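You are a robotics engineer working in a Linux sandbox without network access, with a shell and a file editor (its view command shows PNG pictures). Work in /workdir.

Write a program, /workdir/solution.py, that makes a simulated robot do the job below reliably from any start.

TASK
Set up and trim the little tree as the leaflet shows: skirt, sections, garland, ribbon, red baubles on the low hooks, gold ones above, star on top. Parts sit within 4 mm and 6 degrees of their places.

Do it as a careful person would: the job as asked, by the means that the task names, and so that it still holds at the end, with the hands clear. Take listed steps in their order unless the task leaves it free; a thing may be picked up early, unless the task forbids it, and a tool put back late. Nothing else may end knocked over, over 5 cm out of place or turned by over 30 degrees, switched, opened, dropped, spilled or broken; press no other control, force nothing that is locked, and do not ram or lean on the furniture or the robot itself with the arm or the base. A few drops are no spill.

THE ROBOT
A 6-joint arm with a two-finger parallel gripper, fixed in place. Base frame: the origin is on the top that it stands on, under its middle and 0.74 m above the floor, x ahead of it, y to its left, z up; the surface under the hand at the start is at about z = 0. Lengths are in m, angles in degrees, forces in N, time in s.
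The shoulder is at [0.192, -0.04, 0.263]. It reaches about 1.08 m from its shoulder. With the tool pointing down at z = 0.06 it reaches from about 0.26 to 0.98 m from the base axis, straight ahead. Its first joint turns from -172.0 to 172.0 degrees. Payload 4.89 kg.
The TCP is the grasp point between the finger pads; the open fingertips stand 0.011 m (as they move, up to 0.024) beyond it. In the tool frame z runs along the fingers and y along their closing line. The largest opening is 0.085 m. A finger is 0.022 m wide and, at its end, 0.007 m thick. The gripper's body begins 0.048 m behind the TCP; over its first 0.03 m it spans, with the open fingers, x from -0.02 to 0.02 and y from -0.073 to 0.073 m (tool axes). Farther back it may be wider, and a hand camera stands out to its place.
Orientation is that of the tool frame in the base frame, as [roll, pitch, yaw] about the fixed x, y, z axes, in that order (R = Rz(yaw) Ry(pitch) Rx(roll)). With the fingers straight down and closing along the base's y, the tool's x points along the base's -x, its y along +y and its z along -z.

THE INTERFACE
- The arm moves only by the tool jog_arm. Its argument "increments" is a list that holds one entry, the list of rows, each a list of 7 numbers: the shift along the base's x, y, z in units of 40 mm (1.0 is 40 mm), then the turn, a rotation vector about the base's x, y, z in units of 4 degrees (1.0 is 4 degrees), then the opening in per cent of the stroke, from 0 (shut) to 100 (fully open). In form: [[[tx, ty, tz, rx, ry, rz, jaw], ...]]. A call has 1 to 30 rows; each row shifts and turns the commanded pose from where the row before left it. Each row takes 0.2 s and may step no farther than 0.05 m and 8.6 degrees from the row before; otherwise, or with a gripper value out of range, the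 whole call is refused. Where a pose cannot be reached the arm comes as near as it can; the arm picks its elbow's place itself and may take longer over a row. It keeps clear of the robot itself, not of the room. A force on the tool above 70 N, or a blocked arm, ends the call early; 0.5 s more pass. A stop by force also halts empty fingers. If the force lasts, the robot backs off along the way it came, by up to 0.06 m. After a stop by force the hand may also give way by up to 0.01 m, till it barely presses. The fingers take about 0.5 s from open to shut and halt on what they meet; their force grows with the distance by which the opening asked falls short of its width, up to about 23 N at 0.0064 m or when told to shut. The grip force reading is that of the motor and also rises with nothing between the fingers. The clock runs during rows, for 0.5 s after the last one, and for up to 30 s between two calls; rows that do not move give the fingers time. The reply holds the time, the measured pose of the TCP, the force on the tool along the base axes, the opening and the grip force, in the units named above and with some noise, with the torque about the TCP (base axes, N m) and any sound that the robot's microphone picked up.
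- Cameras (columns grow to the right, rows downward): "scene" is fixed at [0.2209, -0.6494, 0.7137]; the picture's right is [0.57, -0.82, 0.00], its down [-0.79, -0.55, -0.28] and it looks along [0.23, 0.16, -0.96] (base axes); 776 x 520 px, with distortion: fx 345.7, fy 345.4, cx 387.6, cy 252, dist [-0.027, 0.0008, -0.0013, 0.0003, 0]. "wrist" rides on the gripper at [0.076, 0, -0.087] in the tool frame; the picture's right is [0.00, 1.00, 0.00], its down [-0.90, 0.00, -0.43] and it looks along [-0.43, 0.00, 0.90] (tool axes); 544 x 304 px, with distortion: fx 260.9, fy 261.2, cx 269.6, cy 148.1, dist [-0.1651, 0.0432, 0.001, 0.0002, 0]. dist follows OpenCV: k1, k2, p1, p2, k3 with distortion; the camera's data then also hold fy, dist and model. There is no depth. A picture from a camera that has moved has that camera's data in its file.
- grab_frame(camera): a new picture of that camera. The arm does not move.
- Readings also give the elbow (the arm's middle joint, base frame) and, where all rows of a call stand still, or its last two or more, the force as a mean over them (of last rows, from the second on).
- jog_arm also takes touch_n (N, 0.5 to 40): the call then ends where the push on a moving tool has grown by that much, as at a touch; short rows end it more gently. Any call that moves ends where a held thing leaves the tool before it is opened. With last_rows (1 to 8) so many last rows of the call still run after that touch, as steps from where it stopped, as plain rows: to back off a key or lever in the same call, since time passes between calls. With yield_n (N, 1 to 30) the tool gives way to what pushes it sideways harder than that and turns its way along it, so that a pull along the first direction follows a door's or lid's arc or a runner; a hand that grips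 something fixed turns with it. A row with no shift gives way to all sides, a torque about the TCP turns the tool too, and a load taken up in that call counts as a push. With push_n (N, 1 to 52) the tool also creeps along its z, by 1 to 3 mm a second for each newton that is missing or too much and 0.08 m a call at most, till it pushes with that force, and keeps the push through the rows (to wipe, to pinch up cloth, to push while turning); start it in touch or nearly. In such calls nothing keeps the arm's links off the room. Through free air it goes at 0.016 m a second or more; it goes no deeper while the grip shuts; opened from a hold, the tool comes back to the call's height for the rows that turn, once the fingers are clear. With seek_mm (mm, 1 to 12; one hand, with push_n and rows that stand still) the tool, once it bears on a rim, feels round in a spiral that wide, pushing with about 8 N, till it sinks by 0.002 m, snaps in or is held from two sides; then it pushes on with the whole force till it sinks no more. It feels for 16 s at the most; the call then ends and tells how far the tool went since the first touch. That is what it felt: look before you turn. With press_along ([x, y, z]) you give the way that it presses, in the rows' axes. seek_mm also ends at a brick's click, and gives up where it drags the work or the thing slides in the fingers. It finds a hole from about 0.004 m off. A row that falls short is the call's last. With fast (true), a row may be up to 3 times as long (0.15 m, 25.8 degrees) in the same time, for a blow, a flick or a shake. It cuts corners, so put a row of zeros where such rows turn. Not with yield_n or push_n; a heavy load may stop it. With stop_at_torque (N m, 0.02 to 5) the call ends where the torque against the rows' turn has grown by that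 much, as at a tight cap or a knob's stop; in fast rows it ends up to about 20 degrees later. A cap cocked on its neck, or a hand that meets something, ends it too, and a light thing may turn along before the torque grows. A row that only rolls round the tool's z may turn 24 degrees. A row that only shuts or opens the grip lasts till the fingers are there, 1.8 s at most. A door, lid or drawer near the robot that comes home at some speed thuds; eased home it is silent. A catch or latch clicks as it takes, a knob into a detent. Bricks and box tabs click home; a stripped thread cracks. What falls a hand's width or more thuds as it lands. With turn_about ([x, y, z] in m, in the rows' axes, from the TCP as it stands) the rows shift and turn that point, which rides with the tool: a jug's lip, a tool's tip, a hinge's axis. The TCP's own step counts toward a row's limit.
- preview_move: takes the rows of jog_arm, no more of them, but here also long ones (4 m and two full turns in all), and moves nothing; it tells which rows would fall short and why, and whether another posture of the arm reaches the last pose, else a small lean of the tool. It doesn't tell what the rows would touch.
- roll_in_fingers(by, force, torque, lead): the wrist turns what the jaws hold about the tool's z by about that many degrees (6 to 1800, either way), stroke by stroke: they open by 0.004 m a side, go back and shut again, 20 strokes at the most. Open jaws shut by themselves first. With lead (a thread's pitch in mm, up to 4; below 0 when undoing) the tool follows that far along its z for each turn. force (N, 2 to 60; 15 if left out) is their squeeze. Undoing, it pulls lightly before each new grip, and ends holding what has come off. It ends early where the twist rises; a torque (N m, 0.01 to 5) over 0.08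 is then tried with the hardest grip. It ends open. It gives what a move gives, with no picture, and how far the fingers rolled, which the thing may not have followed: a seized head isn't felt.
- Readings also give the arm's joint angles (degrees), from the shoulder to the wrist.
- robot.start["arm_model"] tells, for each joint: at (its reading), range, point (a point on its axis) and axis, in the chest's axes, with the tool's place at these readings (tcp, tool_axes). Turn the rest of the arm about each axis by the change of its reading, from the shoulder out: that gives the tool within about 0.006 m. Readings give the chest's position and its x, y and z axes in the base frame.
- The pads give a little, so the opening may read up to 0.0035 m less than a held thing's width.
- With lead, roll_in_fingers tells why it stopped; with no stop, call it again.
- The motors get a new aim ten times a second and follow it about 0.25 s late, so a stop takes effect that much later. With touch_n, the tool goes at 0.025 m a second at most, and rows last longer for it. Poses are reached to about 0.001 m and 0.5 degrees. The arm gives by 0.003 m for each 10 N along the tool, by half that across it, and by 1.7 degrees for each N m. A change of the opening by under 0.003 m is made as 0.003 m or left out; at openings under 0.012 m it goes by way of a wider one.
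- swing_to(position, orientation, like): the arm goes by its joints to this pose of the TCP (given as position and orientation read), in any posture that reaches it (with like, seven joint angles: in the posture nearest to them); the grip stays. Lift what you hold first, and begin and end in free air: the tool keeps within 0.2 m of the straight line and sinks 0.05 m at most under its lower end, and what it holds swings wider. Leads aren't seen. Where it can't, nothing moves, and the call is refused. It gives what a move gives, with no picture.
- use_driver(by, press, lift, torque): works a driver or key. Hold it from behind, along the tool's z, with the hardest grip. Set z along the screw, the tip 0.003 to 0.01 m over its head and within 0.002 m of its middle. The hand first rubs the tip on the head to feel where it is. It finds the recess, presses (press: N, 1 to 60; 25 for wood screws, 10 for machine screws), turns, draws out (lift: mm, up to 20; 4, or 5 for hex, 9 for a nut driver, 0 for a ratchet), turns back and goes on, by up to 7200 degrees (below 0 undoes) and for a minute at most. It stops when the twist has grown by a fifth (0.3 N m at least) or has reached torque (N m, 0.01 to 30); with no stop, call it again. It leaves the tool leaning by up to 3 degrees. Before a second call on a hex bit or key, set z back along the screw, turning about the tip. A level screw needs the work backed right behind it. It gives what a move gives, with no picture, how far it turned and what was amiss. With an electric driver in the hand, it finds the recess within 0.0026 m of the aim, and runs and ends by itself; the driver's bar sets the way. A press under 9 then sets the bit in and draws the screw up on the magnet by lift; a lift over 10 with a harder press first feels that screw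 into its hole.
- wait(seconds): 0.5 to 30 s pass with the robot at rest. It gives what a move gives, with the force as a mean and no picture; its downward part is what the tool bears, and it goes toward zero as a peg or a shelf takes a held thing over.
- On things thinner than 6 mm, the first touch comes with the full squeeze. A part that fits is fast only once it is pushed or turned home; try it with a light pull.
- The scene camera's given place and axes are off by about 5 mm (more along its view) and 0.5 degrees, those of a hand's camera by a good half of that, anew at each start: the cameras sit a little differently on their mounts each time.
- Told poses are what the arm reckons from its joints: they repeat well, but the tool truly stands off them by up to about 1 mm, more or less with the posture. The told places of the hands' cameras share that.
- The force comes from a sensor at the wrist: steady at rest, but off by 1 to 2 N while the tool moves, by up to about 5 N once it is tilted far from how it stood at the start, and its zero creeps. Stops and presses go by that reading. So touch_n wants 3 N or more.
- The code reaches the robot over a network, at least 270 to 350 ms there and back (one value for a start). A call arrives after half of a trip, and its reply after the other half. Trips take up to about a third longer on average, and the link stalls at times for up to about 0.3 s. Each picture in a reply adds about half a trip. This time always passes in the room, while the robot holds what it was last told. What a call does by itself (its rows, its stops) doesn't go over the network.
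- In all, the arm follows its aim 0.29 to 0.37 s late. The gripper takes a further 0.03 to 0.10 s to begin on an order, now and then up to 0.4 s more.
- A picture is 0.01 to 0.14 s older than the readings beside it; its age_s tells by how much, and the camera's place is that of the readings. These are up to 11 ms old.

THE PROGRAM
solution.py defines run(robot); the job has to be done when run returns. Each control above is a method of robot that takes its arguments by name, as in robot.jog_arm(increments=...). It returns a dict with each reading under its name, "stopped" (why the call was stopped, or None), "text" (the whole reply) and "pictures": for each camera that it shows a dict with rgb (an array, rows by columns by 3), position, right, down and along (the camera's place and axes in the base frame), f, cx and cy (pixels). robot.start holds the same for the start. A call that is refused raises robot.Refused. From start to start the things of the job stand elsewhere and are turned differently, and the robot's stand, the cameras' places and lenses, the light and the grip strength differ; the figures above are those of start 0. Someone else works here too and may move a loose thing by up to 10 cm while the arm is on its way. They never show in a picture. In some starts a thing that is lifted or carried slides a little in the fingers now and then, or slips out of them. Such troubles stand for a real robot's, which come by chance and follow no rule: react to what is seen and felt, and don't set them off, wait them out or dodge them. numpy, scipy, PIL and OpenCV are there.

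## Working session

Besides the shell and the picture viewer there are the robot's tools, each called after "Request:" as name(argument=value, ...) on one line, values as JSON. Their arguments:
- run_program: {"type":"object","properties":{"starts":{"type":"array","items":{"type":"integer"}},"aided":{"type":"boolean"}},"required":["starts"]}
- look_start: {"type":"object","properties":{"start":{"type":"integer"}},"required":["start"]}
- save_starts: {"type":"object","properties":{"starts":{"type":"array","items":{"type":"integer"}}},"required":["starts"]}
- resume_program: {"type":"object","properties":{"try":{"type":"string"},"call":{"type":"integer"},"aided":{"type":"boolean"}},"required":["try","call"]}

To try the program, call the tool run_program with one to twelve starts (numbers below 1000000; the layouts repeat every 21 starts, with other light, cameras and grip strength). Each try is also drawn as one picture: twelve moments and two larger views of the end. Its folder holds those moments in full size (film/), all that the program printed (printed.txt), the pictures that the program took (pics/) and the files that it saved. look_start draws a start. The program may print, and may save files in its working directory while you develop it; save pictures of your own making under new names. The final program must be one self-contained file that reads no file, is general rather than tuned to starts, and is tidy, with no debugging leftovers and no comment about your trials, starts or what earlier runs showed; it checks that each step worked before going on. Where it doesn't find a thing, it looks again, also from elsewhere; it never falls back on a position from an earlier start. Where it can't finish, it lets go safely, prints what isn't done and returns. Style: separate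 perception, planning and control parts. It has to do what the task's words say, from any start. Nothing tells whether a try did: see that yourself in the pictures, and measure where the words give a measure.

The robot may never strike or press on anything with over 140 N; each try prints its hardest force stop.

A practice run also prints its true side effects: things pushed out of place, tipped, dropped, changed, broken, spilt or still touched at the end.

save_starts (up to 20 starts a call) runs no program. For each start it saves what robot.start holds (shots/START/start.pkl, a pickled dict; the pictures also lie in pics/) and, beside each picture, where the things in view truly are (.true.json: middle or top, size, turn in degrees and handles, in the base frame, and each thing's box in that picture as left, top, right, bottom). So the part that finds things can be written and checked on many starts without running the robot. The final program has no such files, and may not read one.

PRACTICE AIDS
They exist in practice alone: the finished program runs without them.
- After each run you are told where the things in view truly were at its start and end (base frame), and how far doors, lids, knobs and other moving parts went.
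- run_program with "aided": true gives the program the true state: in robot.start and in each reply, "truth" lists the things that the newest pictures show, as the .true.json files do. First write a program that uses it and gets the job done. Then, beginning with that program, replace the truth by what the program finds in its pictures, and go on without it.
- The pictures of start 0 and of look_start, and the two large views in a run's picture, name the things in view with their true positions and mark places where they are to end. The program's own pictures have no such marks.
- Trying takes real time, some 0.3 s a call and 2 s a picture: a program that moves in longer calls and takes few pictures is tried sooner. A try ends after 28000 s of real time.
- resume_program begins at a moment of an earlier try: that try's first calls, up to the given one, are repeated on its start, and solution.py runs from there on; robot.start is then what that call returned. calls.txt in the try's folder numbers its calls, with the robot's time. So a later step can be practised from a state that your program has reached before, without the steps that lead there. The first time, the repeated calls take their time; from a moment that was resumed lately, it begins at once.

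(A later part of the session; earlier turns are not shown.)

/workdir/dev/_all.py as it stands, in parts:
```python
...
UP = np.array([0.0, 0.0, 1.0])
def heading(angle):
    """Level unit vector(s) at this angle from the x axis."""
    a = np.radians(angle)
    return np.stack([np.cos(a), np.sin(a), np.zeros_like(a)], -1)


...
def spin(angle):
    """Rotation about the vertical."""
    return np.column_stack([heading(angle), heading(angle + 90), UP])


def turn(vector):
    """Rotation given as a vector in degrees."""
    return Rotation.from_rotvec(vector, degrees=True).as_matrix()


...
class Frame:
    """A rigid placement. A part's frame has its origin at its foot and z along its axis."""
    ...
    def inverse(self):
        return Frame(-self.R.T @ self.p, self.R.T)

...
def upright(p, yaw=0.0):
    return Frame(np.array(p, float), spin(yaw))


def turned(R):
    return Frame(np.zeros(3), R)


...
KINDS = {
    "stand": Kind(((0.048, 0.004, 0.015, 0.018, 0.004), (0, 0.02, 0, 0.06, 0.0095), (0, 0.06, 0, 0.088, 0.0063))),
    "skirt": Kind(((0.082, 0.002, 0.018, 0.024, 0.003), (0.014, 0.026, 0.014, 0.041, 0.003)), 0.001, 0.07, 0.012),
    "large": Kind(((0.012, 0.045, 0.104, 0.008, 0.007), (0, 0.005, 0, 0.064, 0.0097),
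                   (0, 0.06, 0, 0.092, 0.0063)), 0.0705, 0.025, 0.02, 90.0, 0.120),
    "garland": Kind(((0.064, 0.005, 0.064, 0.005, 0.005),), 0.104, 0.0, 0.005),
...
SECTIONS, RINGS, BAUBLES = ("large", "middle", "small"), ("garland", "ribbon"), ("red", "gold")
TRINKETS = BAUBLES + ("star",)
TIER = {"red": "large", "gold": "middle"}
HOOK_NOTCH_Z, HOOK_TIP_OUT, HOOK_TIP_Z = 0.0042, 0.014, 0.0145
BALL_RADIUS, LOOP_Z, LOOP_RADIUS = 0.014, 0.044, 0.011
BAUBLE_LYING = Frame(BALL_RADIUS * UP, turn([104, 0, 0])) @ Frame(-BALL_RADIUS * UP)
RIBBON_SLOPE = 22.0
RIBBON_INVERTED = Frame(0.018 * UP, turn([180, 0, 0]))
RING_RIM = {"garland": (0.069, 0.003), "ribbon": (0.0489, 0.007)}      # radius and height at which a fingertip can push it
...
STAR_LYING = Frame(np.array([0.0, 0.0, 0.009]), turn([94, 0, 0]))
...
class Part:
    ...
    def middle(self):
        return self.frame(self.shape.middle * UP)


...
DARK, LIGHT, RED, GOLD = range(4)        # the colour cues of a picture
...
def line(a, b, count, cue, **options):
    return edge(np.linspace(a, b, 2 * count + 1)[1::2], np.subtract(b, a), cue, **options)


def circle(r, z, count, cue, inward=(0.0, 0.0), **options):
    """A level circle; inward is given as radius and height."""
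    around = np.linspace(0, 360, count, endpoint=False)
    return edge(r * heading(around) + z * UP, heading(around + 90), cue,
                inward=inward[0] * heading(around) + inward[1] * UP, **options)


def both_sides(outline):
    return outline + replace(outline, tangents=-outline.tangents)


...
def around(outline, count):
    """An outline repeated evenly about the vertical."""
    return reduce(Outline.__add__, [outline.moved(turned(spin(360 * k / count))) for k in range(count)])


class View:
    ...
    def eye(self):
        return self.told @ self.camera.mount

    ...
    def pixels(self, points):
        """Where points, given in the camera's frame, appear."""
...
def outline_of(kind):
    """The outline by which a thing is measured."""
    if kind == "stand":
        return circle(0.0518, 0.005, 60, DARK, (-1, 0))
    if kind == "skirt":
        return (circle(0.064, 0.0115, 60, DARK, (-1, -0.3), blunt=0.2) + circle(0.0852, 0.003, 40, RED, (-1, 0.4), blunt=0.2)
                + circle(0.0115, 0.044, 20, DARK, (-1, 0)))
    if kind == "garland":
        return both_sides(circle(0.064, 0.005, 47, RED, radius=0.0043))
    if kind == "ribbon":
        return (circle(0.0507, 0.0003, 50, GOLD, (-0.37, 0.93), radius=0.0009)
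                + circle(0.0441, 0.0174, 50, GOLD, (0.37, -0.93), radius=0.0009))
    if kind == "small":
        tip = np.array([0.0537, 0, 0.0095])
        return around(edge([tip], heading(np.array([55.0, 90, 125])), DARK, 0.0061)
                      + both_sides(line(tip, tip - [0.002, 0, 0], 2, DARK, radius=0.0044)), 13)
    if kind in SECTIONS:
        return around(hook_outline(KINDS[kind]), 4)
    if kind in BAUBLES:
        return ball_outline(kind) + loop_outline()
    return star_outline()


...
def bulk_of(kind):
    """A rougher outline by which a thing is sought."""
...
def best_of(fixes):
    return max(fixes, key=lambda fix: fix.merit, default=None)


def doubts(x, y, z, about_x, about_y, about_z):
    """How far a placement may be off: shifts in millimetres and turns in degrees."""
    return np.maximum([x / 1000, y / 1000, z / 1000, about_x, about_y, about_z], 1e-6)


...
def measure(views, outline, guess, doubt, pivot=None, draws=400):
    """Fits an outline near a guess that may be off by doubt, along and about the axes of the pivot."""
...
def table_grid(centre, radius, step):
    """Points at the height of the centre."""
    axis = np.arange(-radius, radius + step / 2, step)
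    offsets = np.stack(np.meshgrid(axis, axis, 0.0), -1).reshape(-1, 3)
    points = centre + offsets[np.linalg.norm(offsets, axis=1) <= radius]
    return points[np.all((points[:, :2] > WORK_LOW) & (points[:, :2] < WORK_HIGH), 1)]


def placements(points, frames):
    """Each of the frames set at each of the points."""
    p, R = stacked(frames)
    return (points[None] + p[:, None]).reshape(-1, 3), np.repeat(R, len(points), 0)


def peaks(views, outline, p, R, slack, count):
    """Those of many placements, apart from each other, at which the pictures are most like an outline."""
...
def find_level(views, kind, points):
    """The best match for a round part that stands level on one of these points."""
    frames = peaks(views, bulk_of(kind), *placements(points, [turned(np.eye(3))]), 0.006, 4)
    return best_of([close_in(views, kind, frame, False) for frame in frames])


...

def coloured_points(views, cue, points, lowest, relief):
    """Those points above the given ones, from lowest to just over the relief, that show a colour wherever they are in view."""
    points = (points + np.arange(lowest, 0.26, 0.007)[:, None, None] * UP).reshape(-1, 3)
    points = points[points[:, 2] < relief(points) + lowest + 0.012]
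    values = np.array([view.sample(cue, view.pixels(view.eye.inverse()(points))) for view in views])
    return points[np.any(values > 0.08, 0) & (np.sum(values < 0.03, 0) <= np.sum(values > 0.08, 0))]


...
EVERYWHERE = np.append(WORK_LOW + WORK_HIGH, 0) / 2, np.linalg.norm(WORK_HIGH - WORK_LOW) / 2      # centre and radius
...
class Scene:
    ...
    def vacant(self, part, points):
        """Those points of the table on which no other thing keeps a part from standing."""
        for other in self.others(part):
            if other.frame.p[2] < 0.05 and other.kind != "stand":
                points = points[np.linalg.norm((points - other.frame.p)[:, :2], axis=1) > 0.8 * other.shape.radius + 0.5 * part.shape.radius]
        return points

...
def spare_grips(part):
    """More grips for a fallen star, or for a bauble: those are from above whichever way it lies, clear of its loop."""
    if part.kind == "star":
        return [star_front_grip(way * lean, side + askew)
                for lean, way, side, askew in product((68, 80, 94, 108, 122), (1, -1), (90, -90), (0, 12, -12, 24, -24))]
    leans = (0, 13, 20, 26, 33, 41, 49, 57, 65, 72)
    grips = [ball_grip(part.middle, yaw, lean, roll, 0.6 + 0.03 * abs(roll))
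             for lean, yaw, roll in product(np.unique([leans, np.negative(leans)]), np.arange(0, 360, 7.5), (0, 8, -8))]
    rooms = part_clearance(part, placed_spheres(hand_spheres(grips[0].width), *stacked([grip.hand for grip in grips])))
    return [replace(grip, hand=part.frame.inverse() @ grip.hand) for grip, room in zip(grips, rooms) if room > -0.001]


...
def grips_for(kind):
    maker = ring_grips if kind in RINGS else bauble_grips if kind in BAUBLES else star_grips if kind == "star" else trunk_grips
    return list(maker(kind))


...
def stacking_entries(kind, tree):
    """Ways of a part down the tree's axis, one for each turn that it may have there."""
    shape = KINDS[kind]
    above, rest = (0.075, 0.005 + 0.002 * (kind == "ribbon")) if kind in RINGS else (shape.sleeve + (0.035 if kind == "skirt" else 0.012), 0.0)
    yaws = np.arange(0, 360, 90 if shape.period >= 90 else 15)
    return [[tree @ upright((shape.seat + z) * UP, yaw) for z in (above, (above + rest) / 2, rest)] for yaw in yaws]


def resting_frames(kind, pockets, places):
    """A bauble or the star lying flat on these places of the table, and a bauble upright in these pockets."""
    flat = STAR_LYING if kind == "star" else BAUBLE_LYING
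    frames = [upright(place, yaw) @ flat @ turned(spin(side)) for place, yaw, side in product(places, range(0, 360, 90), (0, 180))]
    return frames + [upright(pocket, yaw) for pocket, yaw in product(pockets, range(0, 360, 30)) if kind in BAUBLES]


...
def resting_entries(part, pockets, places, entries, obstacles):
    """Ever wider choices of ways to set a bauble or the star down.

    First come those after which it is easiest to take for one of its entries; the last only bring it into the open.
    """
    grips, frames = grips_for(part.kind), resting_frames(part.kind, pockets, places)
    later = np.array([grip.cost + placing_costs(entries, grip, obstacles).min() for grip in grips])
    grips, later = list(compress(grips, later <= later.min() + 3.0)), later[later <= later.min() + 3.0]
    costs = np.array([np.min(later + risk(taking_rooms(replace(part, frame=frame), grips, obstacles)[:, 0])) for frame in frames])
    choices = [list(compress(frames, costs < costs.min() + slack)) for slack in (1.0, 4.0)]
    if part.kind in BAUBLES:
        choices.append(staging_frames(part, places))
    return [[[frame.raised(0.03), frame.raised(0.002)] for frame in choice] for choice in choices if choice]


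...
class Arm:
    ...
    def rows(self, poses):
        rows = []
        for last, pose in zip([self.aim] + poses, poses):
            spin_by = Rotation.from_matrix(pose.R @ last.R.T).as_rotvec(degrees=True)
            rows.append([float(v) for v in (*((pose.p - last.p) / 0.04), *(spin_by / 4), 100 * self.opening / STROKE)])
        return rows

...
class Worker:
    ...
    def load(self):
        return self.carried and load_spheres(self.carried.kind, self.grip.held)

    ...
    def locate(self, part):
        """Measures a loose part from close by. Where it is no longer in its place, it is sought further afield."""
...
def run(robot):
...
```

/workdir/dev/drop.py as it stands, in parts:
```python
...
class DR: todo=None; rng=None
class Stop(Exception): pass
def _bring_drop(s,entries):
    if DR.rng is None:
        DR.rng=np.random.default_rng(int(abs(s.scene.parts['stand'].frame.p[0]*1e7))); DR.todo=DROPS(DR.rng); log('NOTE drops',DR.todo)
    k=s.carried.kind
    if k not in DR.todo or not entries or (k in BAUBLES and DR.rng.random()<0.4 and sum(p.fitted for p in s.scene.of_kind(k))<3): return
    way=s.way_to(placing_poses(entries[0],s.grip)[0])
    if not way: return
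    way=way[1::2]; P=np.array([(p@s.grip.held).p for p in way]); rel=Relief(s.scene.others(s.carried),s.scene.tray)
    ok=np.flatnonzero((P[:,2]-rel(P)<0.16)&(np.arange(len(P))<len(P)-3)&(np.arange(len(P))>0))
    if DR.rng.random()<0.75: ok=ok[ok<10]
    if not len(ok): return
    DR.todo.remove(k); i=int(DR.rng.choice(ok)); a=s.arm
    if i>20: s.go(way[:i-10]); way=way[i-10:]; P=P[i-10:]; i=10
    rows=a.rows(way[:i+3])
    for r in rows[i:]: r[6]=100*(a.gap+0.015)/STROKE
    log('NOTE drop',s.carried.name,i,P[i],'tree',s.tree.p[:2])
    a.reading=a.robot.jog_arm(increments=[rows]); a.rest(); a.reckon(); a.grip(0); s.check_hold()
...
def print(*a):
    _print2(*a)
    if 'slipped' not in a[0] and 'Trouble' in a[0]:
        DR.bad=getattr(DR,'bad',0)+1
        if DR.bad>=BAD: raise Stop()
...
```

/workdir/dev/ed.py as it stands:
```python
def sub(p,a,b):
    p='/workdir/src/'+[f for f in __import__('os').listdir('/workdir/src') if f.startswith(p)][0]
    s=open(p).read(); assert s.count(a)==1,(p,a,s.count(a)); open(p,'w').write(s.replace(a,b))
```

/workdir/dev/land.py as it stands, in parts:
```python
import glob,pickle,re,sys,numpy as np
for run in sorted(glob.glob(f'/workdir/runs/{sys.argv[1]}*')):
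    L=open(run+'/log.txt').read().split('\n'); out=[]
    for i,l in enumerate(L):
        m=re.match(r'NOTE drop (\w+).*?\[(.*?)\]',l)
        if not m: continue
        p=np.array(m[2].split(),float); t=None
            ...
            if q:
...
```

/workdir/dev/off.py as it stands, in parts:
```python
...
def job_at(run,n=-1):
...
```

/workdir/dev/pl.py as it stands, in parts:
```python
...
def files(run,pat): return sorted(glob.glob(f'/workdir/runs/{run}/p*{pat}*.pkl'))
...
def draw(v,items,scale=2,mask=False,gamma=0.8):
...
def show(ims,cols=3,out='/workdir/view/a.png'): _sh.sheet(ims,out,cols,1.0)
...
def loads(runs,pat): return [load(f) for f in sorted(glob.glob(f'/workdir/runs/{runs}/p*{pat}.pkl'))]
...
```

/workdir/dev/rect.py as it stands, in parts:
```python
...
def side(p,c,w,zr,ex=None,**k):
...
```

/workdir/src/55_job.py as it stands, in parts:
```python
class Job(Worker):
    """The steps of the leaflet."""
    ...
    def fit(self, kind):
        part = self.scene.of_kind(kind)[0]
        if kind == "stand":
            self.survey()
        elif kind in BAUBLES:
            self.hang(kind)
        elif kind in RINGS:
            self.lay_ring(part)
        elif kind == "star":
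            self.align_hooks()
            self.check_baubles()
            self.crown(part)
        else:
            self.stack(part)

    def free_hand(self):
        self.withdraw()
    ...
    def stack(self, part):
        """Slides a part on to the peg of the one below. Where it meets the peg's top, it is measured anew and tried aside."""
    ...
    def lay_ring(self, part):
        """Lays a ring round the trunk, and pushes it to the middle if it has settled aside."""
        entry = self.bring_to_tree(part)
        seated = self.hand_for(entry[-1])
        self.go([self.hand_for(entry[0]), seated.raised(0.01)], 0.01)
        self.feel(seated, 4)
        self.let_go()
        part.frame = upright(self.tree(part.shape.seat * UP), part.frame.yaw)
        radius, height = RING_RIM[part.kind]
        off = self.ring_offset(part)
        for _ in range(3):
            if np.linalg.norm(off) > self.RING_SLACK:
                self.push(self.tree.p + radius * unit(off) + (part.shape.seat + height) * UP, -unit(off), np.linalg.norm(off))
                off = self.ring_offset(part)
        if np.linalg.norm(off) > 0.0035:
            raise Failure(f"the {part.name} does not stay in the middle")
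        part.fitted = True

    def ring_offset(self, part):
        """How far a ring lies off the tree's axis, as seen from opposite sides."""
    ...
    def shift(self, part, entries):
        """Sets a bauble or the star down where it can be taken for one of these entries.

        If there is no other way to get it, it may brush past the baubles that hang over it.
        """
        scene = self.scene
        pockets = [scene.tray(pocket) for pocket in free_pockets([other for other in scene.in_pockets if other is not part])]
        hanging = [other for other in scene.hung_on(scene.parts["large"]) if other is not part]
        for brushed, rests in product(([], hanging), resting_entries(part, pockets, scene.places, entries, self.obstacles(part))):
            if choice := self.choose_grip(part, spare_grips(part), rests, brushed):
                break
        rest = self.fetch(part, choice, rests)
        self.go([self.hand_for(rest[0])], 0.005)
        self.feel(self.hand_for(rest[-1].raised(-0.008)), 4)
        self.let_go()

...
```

View /workdir/view/a.png

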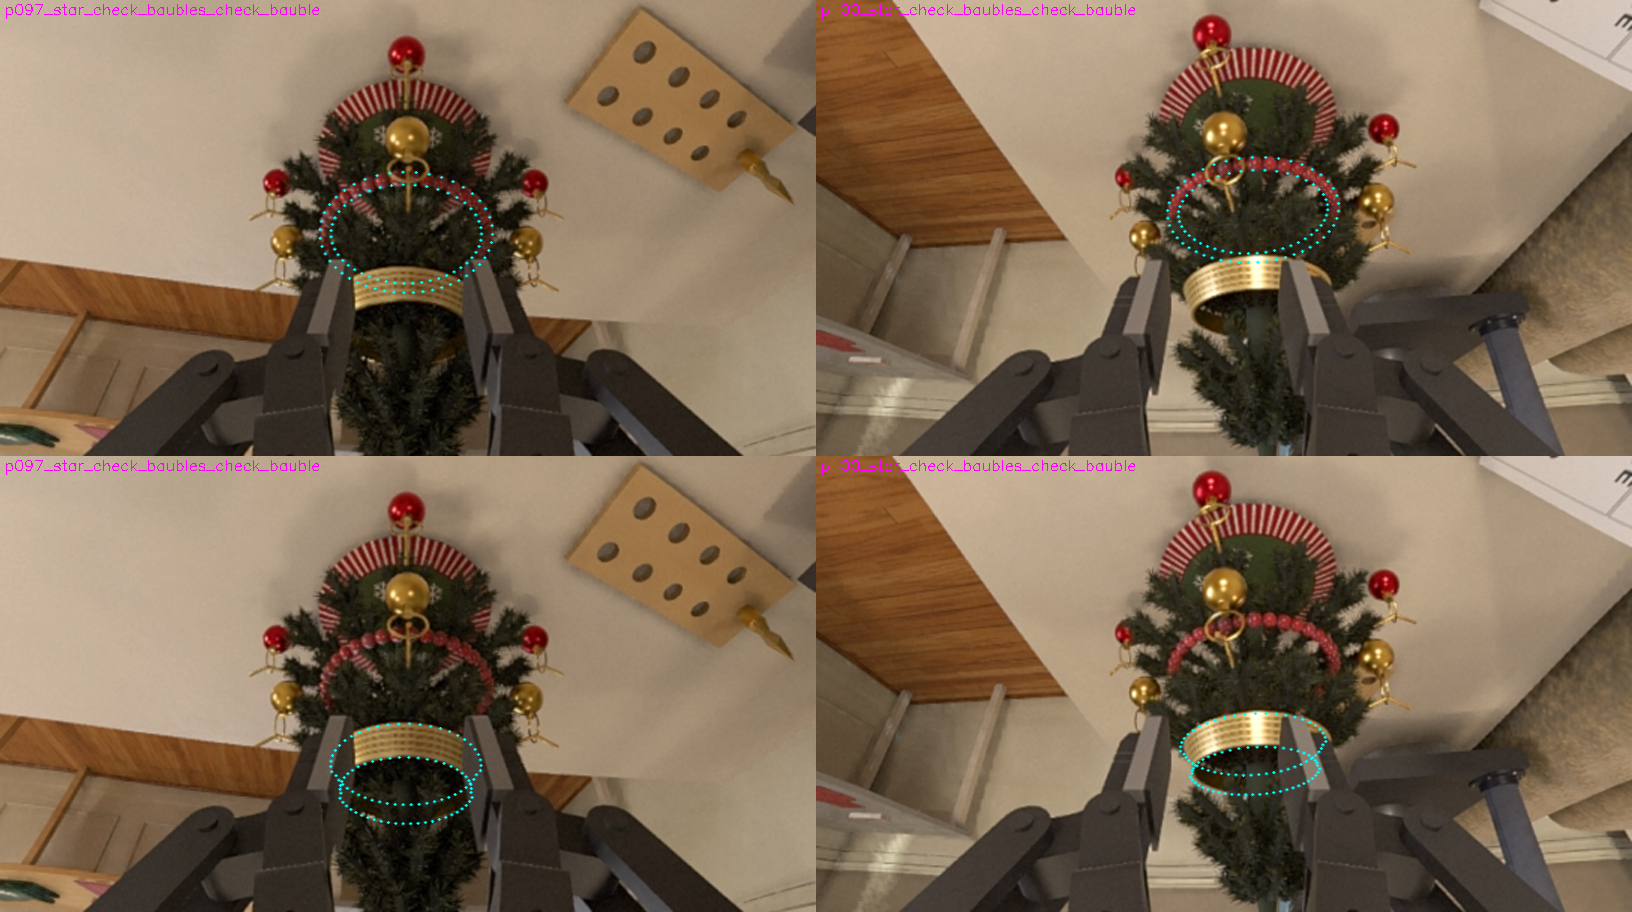

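```bash
cd /workdir; cat > /tmp/e5.py <<'E'
exec(open('/workdir/dev/ed.py').read())
sub('10','''TIER = {"red": "large", "gold": "middle"}
''','''TIER = {"red": "large", "gold": "middle"}
RING_UNDER = {"middle": "garland", "small": "ribbon"}
''')
sub('35','''    """A bauble or the star lying flat on these places of the table, and a bauble upright in these pockets."""
    flat = STAR_LYING if kind == "star" else BAUBLE_LYING
    frames = [upright(place, yaw) @ flat @ turned(spin(side)) for''','''    """A part as it rests on these places of the table, and a bauble upright in these pockets."""
    rest = STAR_LYING if kind == "star" else BAUBLE_LYING if kind in BAUBLES else upright(0.001 * UP)
    frames = [upright(place, yaw) @ rest @ turned(spin(side)) for''')
sub('35','''    """More grips for a fallen star, or for a bauble: those are from above whichever way it lies, clear of its loop."""
''','''    """Grips for a part that has fallen. Those for a bauble are from above whichever way it lies, clear of its loop."""
    if part.kind in SECTIONS:
        return grips_for(part.kind)
''')
sub('35','"""Ever wider choices of ways to set a bauble or the star down.','"""Ever wider choices of ways to set a part down.')
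sub('55','''        """Sets a bauble or the star down where it can be taken for one of these entries.

        If there is no other way to get it, it may brush past the baubles that hang over it.
''','''        """Sets a part down where it can be taken for one of these entries.

        If there is no other way to get it, it may brush past baubles that hang over it.
''')
sub('55','''        else:
            self.stack(part)
''','''        else:
            if part.astray and kind in RING_UNDER:
                self.uncover_ring(part)
            self.stack(part)
''')
sub('55','''        """Lays a ring round the trunk, and pushes it to the middle if it has settled aside."""''','''        """Lays a ring round the trunk."""''')
sub('55','''        radius, height = RING_RIM[part.kind]
        off = self.ring_offset(part)
''','''        self.centre_ring(part)

    def uncover_ring(self, section):
        """Makes sure that a section that went astray has not upset the ring that it is to cover."""
        self.locate(section)
        if section.middle[2] > KINDS["large"].seat:
            self.shift(section, stacking_entries(section.kind, self.tree))
        self.centre_ring(self.scene.parts[RING_UNDER[section.kind]])

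    def centre_ring(self, part):
        """Measures a ring on the tree, and pushes it to the middle if it lies aside."""
        radius, height = RING_RIM[part.kind]
        part.fitted = False
        off = self.ring_offset(part)
''')
E
python3 /tmp/e5.py; python3 - <<'E'
s=open('/workdir/dev/drop.py').read()
s=s.replace("way=way[1::2]; P=","way=thin([s.arm.aim]+way); P=")
s=s.replace("def _bring_drop","""def thin(w):
    out=[w[0]]
    for a,b in zip(w[1:],w[2:]):
        if np.linalg.norm(b.p-out[-1].p)>0.037 or np.degrees(Rotation.from_matrix(b.R@out[-1].R.T).magnitude())>8.2: out.append(a)
    return out[1:]
def _bring_drop""")
s=s.replace("if DR.rng.random()<0.75: ok=ok[ok<10]","if DR.rng.random()<EARLY: ok=ok[ok<10]\n    elif LATE: ok=ok[-4:]")
s=s.replace("    rows=a.rows(way[:i+3])\n","    rows=a.rows(way[:i+3])\n    rows=[[*r[:3],*(np.array(r[3:6])*min(1,2.1/(1e-9+np.linalg.norm(r[3:6])))).tolist(),r[6]] for r in rows]\n")
s=s.replace("if k not in DR.todo or","if k not in DR.todo or any(f.name=='shift' for f in traceback.extract_stack()) or")
open('/workdir/dev/drop.py','w').write(s)
E
cat > /tmp/d.py <<'E'
BAD=3; EARLY=0; LATE=True
def DROPS(rng): return ['skirt','large','garland','middle','ribbon','small']
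Job.ORDER=Job.ORDER[:7]
E
dev/mk.sh dev/x.py /tmp/d.py dev/drop.py; grep -n "def centre_ring" -A16 src/55_job.py
```

```text
174:    def centre_ring(self, part):
175-        """Measures a ring on the tree, and pushes it to the middle if it lies aside."""
176-        radius, height = RING_RIM[part.kind]
177-        part.fitted = False
178-        off = self.ring_offset(part)
179-        for _ in range(3):
180-            if np.linalg.norm(off) > self.RING_SLACK:
181-                self.push(self.tree.p + radius * unit(off) + (part.shape.seat + height) * UP, -unit(off), np.linalg.norm(off))
182-                off = self.ring_offset(part)
183-        if np.linalg.norm(off) > 0.0035:
184-            raise Failure(f"the {part.name} does not stay in the middle")
185-        part.fitted = True
186-
187-    def ring_offset(self, part):
188-        """How far a ring lies off the tree's axis, as seen from opposite sides."""
189-        for yaws in ((0, 180), (90, -90)):
190-            views = [self.look_at(part.frame.p, 0.16 + part.shape.radius, yaw, 0, True) for yaw in yaws]
```

Request:
run_program(starts=[112,113], aided=true)

```text
start 112: the program ran to its end; ended at 1854 s after 828 calls; force stops 0; side effects: none; picture: runs/046_start112/film.png
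truly, at the start (base frame, m): little tree stand middle [0.361, -0.493, 0.047], turned 69.0 degrees; mini red bauble middle [0.143, -0.383, 0.034], turned 74.0 degrees; mini red bauble middle [0.156, -0.339, 0.034], turned 74.0 degrees; large tree section middle [0.326, -0.925, 0.047], turned 82.0 degrees; mini red bauble middle [0.169, -0.295, 0.034], turned 74.0 degrees; mini red bauble middle [0.181, -0.251, 0.034], turned 74.0 degrees; small tree section middle [0.464, -0.044, 0.05], turned 97.0 degrees; mini gold bauble middle [0.099, -0.37, 0.034], turned 74.0 degrees; mini gold bauble middle [0.112, -0.326, 0.034], turned 74.0 degrees; wired bead garland middle [0.233, -0.674, 0.005], turned 79.0 degrees; mini gold bauble middle [0.124, -0.282, 0.034], turned 74.0 degrees; mini gold bauble middle [0.137, -0.238, 0.034], turned 74.0 degrees; middle tree section middle [0.43, -0.285, 0.044], turned 87.0 degrees; wired ribbon hoop middle [0.303, -0.013, 0.009], turned 86.0 degrees; star topper middle [0.173, -0.196, 0.049], turned 74.0 degrees; little tree skirt middle [0.444, -0.668, 0.022], turned 85.0 degrees
truly, at the end (base frame, m): little tree stand middle [0.361, -0.493, 0.047], turned 69.0 degrees; mini red bauble middle [0.143, -0.383, 0.034], turned 74.0 degrees; mini red bauble middle [0.156, -0.339, 0.034], turned 74.0 degrees; large tree section middle [0.361, -0.493, 0.117], turned 100.0 degrees; mini red bauble middle [0.169, -0.295, 0.034], turned 74.0 degrees; mini red bauble middle [0.181, -0.251, 0.034], turned 74.0 degrees; small tree section middle [0.485, 0.012, 0.031], turned 167.0 degrees; mini gold bauble middle [0.099, -0.37, 0.034], turned 74.0 degrees; mini gold bauble middle [0.112, -0.326, 0.034], turned 74.0 degrees; wired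 bead garland middle [0.361, -0.493, 0.109], turned -35.0 degrees; middle tree section middle [0.361, -0.493, 0.188], turned 99.0 degrees; wired ribbon hoop middle [0.36, -0.494, 0.184], turned 160.0 degrees; star topper middle [0.173, -0.196, 0.049], turned 74.0 degrees; little tree skirt middle [0.363, -0.492, 0.023], turned 92.0 degrees; bauble holder middle [0.146, -0.288, 0.014], turned 74.0 degrees
Trouble: the skirt slipped out of the fingers.
Trouble: the large section slipped out of the fingers.
Trouble: the garland slipped out of the fingers.
Trouble: the middle section slipped out of the fingers.
Trouble: the ribbon slipped out of the fingers.
Trouble: the ribbon is not where it was.
Trouble: the small section slipped out of the fingers.
Trouble: the small section is not to be found.
Trouble: the small section is not to be found.

start 113: the program ran to its end; ended at 1016 s after 467 calls; force stops 0; side effects: none; picture: runs/046_start113/film.png
truly, at the start (base frame, m): little tree stand middle [0.303, -0.505, 0.047], turned 80.0 degrees; mini red bauble middle [0.139, -0.387, 0.034], turned 66.0 degrees; mini red bauble middle [0.157, -0.345, 0.034], turned 66.0 degrees; large tree section middle [0.355, -0.887, 0.047], turned 95.0 degrees; mini red bauble middle [0.176, -0.302, 0.034], turned 66.0 degrees; mini red bauble middle [0.194, -0.26, 0.034], turned 66.0 degrees; small tree section middle [0.465, -0.054, 0.05], turned 93.0 degrees; mini gold bauble middle [0.097, -0.368, 0.034], turned 66.0 degrees; mini gold bauble middle [0.115, -0.326, 0.034], turned 66.0 degrees; wired bead garland middle [0.21, -0.665, 0.005], turned 90.0 degrees; mini gold bauble middle [0.133, -0.284, 0.034], turned 66.0 degrees; mini gold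 bauble middle [0.152, -0.242, 0.034], turned 66.0 degrees; middle tree section middle [0.381, -0.27, 0.044], turned 88.0 degrees; wired ribbon hoop middle [0.28, -0.069, 0.009], turned 73.0 degrees; star topper middle [0.193, -0.205, 0.049], turned 66.0 degrees; little tree skirt middle [0.435, -0.675, 0.022], turned 90.0 degrees
truly, at the end (base frame, m): mini red bauble middle [0.139, -0.387, 0.034], turned 66.0 degrees; mini red bauble middle [0.157, -0.345, 0.034], turned 66.0 degrees; large tree section middle [0.303, -0.504, 0.117], turned 101.0 degrees; mini red bauble middle [0.176, -0.302, 0.034], turned 66.0 degrees; mini red bauble middle [0.194, -0.26, 0.034], turned 66.0 degrees; small tree section middle [0.302, -0.504, 0.262], turned 94.0 degrees; mini gold bauble middle [0.097, -0.368, 0.034], turned 66.0 degrees; mini gold bauble middle [0.115, -0.326, 0.034], turned 66.0 degrees; wired bead garland middle [0.302, -0.504, 0.109], turned -49.0 degrees; mini gold bauble middle [0.133, -0.284, 0.034], turned 66.0 degrees; mini gold bauble middle [0.152, -0.242, 0.034], turned 66.0 degrees; middle tree section middle [0.302, -0.505, 0.188], turned 100.0 degrees; wired ribbon hoop middle [0.303, -0.503, 0.184], turned -34.0 degrees; star topper middle [0.193, -0.205, 0.049], turned 66.0 degrees; little tree skirt middle [0.302, -0.504, 0.023], turned 95.0 degrees
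Trouble: the skirt slipped out of the fingers.
Trouble: the large section slipped out of the fingers.
Trouble: the garland slipped out of the fingers.
Trouble: the middle section slipped out of the fingers.
Trouble: the ribbon slipped out of the fingers.
Trouble: the small section slipped out of the fingers.
Not in place: red bauble 1, red bauble 2, red bauble 3, red bauble 4, gold bauble 1, gold bauble 2, gold bauble 3, gold bauble 4, star.
```

```bash
cd /workdir; python3 dev/land.py 046
```

```text
046_start112 skirt h12 d4 z22 t0; large h13 d4 z47 t0; garland h12 d2 z5 t0; middle h14 d0 z44 t0; ribbon h16 d3 z9 t0; small h27 d45 z31 t120
    ['Trouble: the ribbon is not where it was.', 'Trouble: the small section is not to be found.', 'Trouble: the small section is not to be found.']
046_start113 skirt h12 d4 z22 t0; large h13 d3 z47 t0; garland h22 d5 z47 t42; middle h15 d4 z44 t0; ribbon h12 d0 z9 t0; small h15 d3 z50 t0
    []
```

```bash
cd /workdir; cat > /tmp/v.py <<'E'
exec(open('/workdir/dev/pl.py').read())
V=loads('046_start112','_small_*')+loads('044_start105','_small_*')
C=[]
for v in V:
    T=[t for t in v.truth if 'small' in t['name'] and t['tilt']>100]
    if T:
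        c=np.array(T[0]['centre']); u=v.pixels(v.eye.inverse()(c))
        if 50<u[0]<490 and 45<u[1]<255 and np.isfinite(v.cues[0,int(u[1]),int(u[0])]): C.append((np.linalg.norm(c-v.eye.p),v,u,T[0]))
C.sort(key=lambda c:c[0]); print([(round(c[0],2),c[1].run[-3:],c[1].name[:4]) for c in C]); print(C[0][3])
ims=[]
for d,v,u,t in C[:12]:
    im=(255*(v.data['rgb'][:,:,::-1]/255.)**0.7).astype(np.uint8); h=int(0.085/d*261)
    im=cv2.getRectSubPix(im,(2*h,2*h),(float(u[0]),float(u[1]))); ims.append(cv2.resize(im,(360,360),interpolation=cv2.INTER_CUBIC))
show(ims,4)
E
python3 /tmp/v.py
```

```text
[(np.float64(0.24), '112', 'p136'), (np.float64(0.24), '112', 'p138'), (np.float64(0.25), '105', 'p281'), (np.float64(0.25), '105', 'p276'), (np.float64(0.25), '105', 'p273'), (np.float64(0.25), '105', 'p278'), (np.float64(0.25), '105', 'p304'), (np.float64(0.25), '105', 'p322'), (np.float64(0.25), '112', 'p200'), (np.float64(0.25), '112', 'p135'), (np.float64(0.25), '112', 'p202'), (np.float64(0.25), '105', 'p306'), (np.float64(0.25), '112', 'p201'), (np.float64(0.26), '105', 'p280'), (np.float64(0.26), '112', 'p137'), (np.float64(0.26), '105', 'p321'), (np.float64(0.26), '105', 'p275'), (np.float64(0.26), '105', 'p277'), (np.float64(0.26), '105', 'p320'), (np.float64(0.26), '112', 'p134'), (np.float64(0.26), '105', 'p303'), (np.float64(0.26), '105', 'p272'), (np.float64(0.26), '112', 'p199'), (np.float64(0.26), '112', 'p205'), (np.float64(0.26), '112', 'p198'), (np.float64(0.26), '105', 'p279'), (np.float64(0.26), '112', 'p133'), (np.float64(0.26), '105', 'p274'), (np.float64(0.26), '105', 'p305'), (np.float64(0.26), '112', 'p203'), (np.float64(0.26), '112', 'p132'), (np.float64(0.26), '112', 'p131'), (np.float64(0.27), '112', 'p197'), (np.float64(0.27), '112', 'p139'), (np.float64(0.27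), '112', 'p196'), (np.float64(0.27), '105', 'p318'), (np.float64(0.27), '112', 'p204'), (np.float64(0.27), '105', 'p319'), (np.float64(0.28), '112', 'p140'), (np.float64(0.29), '105', 'p315'), (np.float64(0.32), '105', 'p312'), (np.float64(0.32), '105', 'p317'), (np.float64(0.33), '105', 'p308'), (np.float64(0.4), '105', 'p316'), (np.float64(0.5), '105', 'p291'), (np.float64(0.51), '105', 'p296'), (np.float64(0.51), '112', 'p192'), (np.float64(0.51), '112', 'p127'), (np.float64(0.52), '105', 'p295'), (np.float64(0.53), '112', 'p195'), (np.float64(0.53), '112', 'p130'), (np.float64(0.54), '105', 'p260'), (np.float64(0.57), '105', 'p261'), (np.float64(0.58), '105', 'p285'), (np.float64(0.6), '105', 'p294'), (np.float64(0.6), '105', 'p293'), (np.float64(0.61), '105', 'p265'), (np.float64(0.64), '112', 'p183'), (np.float64(0.65), '112', 'p188'), (np.float64(0.66), '105', 'p258'), (np.float64(0.67), '112', 'p189'), (np.float64(0.67), '112', 'p216'), (np.float64(0.68), '112', 'p191'), (np.float64(0.68), '112', 'p126'), (np.float64(0.7), '112', 'p215'), (np.float64(0.71), '112', 'p177'), (np.float64(0.72), '112', 'p176'), (np.float64(0.75), '112', 'p164'), (np.float64(0.75), '112', 'p109'), (np.float64(0.75), '112', 'p116'), (np.float64(0.76), '112', 'p112'), (np.float64(0.78), '112', 'p113'), (np.float64(0.8), '112', 'p123')]
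{'name': 'small tree section', 'centre': [0.485, 0.012, 0.031], 'size': [0.127, 0.128, 0.109], 'yaw': 167.0, 'tilt': 120, 'foot_top_z': [-0.074, 0.136]}
```

View /workdir/view/a.png

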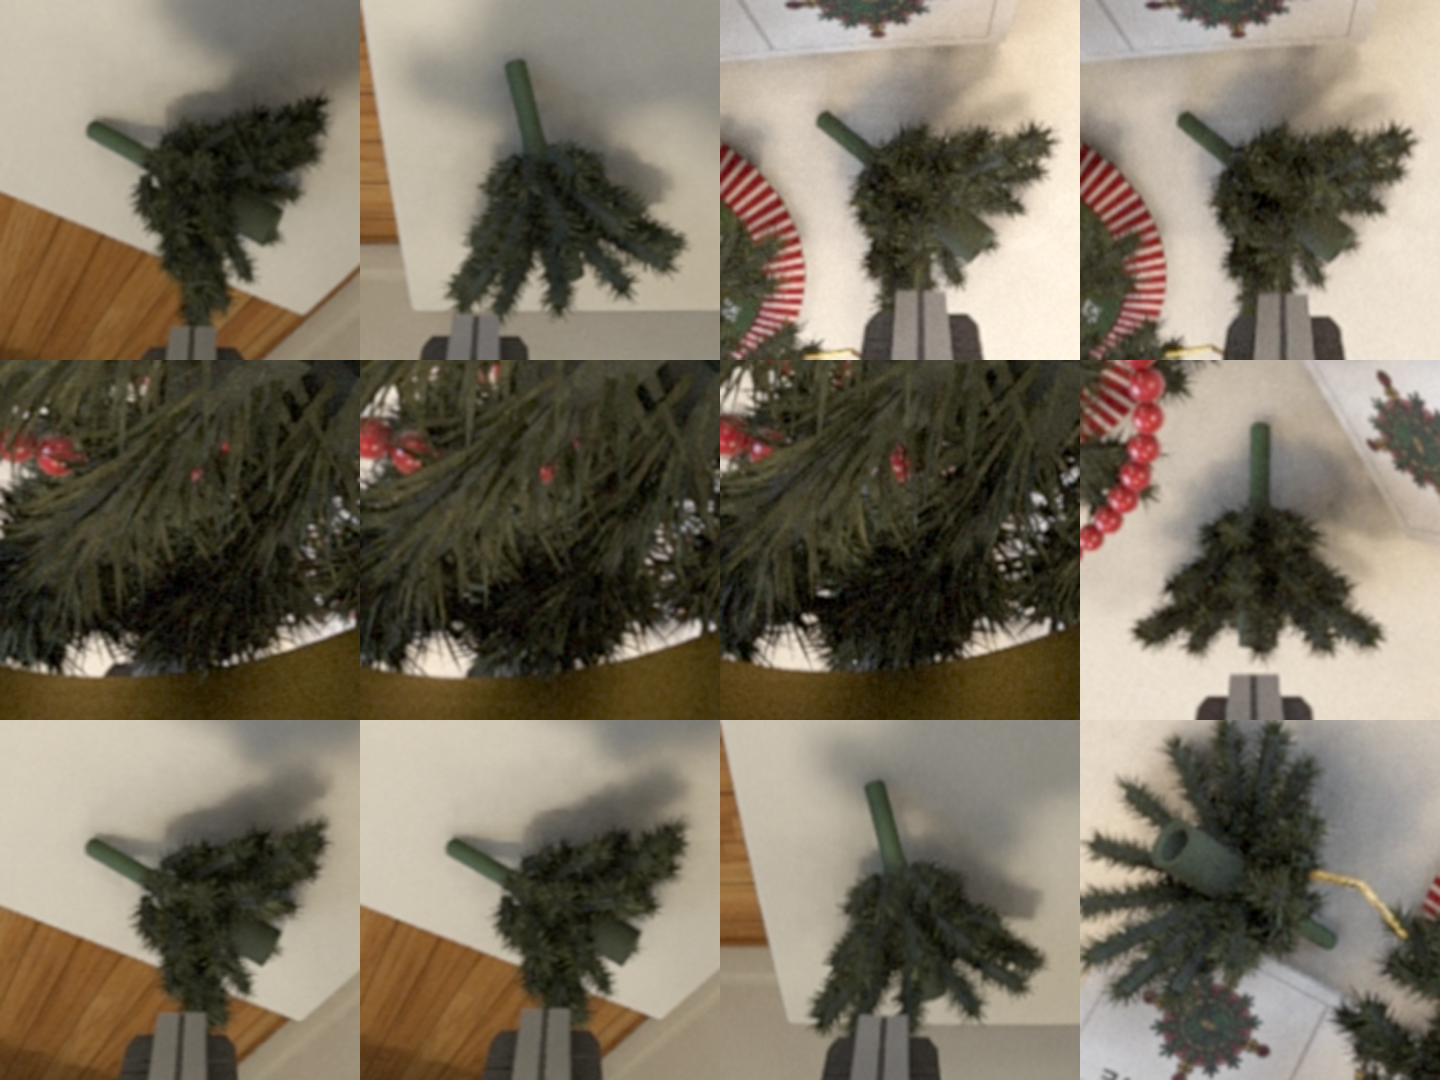

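```bash
cd /workdir; python3 - <<'E'
import glob,pickle
for r in ['014_start1','015_start2','023_start33','025_start14','033_start61','039_start70']:
    s=[]
    for f in sorted(glob.glob(f'runs/{r}/p*ribbon*.pkl')):
        for t in pickle.load(open(f,'rb')).get('truth') or []:
            if 'ribbon' in t['name']:
                x=(round(t['centre'][2],3),t.get('tilt',0))
                if not s or s[-1]!=x: s.append(x)
    print(r,s[:9])
E
cat > /tmp/e6.py <<'E'
exec(open('/workdir/dev/ed.py').read())
sub('10','''RIBBON_SLOPE = 22.0
''','''SMALL_TIPPED = Frame(0.031 * UP, turn([0, -120, 0])) @ Frame(-0.0495 * UP)
RIBBON_SLOPE = 22.0
''')
sub('22','''    if kind in SECTIONS:
        return around(hook_outline''','''    if kind == "tipped":
        rod = both_sides(line(0.069 * UP, 0.098 * UP, 10, DARK, radius=0.0047)) + circle(0.0047, 0.099, 12, DARK, (-1, -1), blunt=0.707)
        return rod + around(line([0.026, 0, 0.05], [0.055, 0, 0.017], 5, DARK, inward=-heading(0.0), blunt=0.95), 20)
    if kind in SECTIONS:
        return around(hook_outline''')
sub('24','''def coloured_points(''','''def find_tipped(views, points):
    """The best match for the small section lying on its side."""
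    outline, poses = outline_of("tipped"), [turned(spin(yaw)) @ SMALL_TIPPED for yaw in range(0, 360, 8)]
    frames = [frame for blot in peaks(views, bulk_of("small"), *placements(points, [turned(np.eye(3))]), 0.012, 4)
              for frame in peaks(views, outline, *placements(table_grid(blot.p, 0.05, 0.005), poses), 0.003, 2)]
    return best_of([measure(views, outline, frame, doubts(3, 3, 1, 1, 1, 4), Frame(frame(0.07 * UP))) for frame in frames])


def coloured_points(''')
E
python3 /tmp/e6.py; cat > /tmp/t14.py <<'E'
exec(open('/workdir/dev/off.py').read())
ims=[]
for run,ns,far in [('046_start112',(131,132,133),0),('046_start112',(136,137,138),0),('046_start112',(199,200,201),0),('044_start105',(279,280,281),0),('044_start105',(320,321,322),0),('046_start112',(125,126,127),1),('046_start112',(190,191,192),1),('045_start111',None,0),('045_start110',None,0)]:
    if ns is None: V=loads(run,'small_locate_sight')[-3:]; ns=[int(v.name[1:4]) for v in V]
    V=[load(files(run,'%03d'%n)[0]) for n in ns]; j=job_at(run,ns[0]); part=j.scene.parts['small']
    t=[t for v in V for t in v.truth if 'small' in t['name']][0]; t0=time.time()
    pts=j.scene.vacant(part,table_grid(*(EVERYWHERE if far else (part.frame.p*[1,1,0],0.13)),0.006))
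    f=find_tipped(V,pts); l=find_level(V,'small',pts)
    print(run,ns,t['tilt'],f and ('%.2f/%d m%.2f'%(f.share,f.sought,f.merit),np.round(1000*(f.frame(0.0495*UP)-t['centre']),1),round(f.frame.tilt)),'level',l and '%.2f m%.2f'%(l.share,l.merit),'%.0fs'%(time.time()-t0))
    if f and len(ims)<6: ims+=[draw(v,[(outline_of('tipped'),f.frame)],1) for v in V[1:]]
show(ims,3)
E
python3 /tmp/t14.py
```

```text
014_start1 [(0.009, 0), (0.049, 24), (0.255, 2), (0.184, 2)]
015_start2 [(0.009, 0), (0.049, 24), (0.009, 0), (0.048, 22), (0.254, 7), (0.184, 1)]
023_start33 [(0.009, 0), (0.03, 2), (0.009, 0), (0.03, 1), (0.258, 1), (0.184, 1)]
025_start14 [(0.009, 0), (0.03, 1), (0.374, 32), (0.099, 62), (0.12, 71), (0.048, 57), (0.046, 51), (0.047, 53), (0.046, 52)]
033_start61 [(0.009, 0), (0.03, 1), (0.257, 6), (0.184, 0)]
039_start70 [(0.009, 0), (0.029, 1), (0.009, 0), (0.029, 1), (0.258, 1), (0.184, 1)]
046_start112 (131, 132, 133) 120 ('0.37/97 m0.30', array([ 2.5,  0.1, -0.5]), 119) level 0.08 m0.07 11s
046_start112 (136, 137, 138) 120 ('0.40/133 m0.35', array([-2.5,  2.7,  0.3]), 120) level 0.09 m0.09 10s
046_start112 (199, 200, 201) 120 ('0.49/147 m0.43', array([-2. ,  1.3,  0.2]), 120) level 0.08 m0.08 9s
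044_start105 (279, 280, 281) 120 ('0.44/126 m0.38', array([ 0.4, -2.2, -1.9]), 119) level 0.12 m0.11 9s
044_start105 (320, 321, 322) 120 ('0.47/141 m0.42', array([1.9, 1.9, 0.4]), 119) level 0.08 m0.07 9s
046_start112 (125, 126, 127) 120 ('0.65/97 m0.54', array([ -6.9, -10. ,  -0.2]), 120) level 0.07 m0.07 8s
046_start112 (190, 191, 192) 120 ('0.61/95 m0.50', array([ -7.4, -10. ,   0.1]), 120) level 0.07 m0.07 8s
045_start111 [128, 129, 130] 0 ('0.23/159 m0.20', array([ 11.9,   3.2, -19.3]), 120) level 0.20 m0.19 10s
045_start110 [133, 134, 135] 0 ('0.24/138 m0.21', array([-26.7,  14.3, -18.3]), 120) level 0.21 m0.20 9s
```

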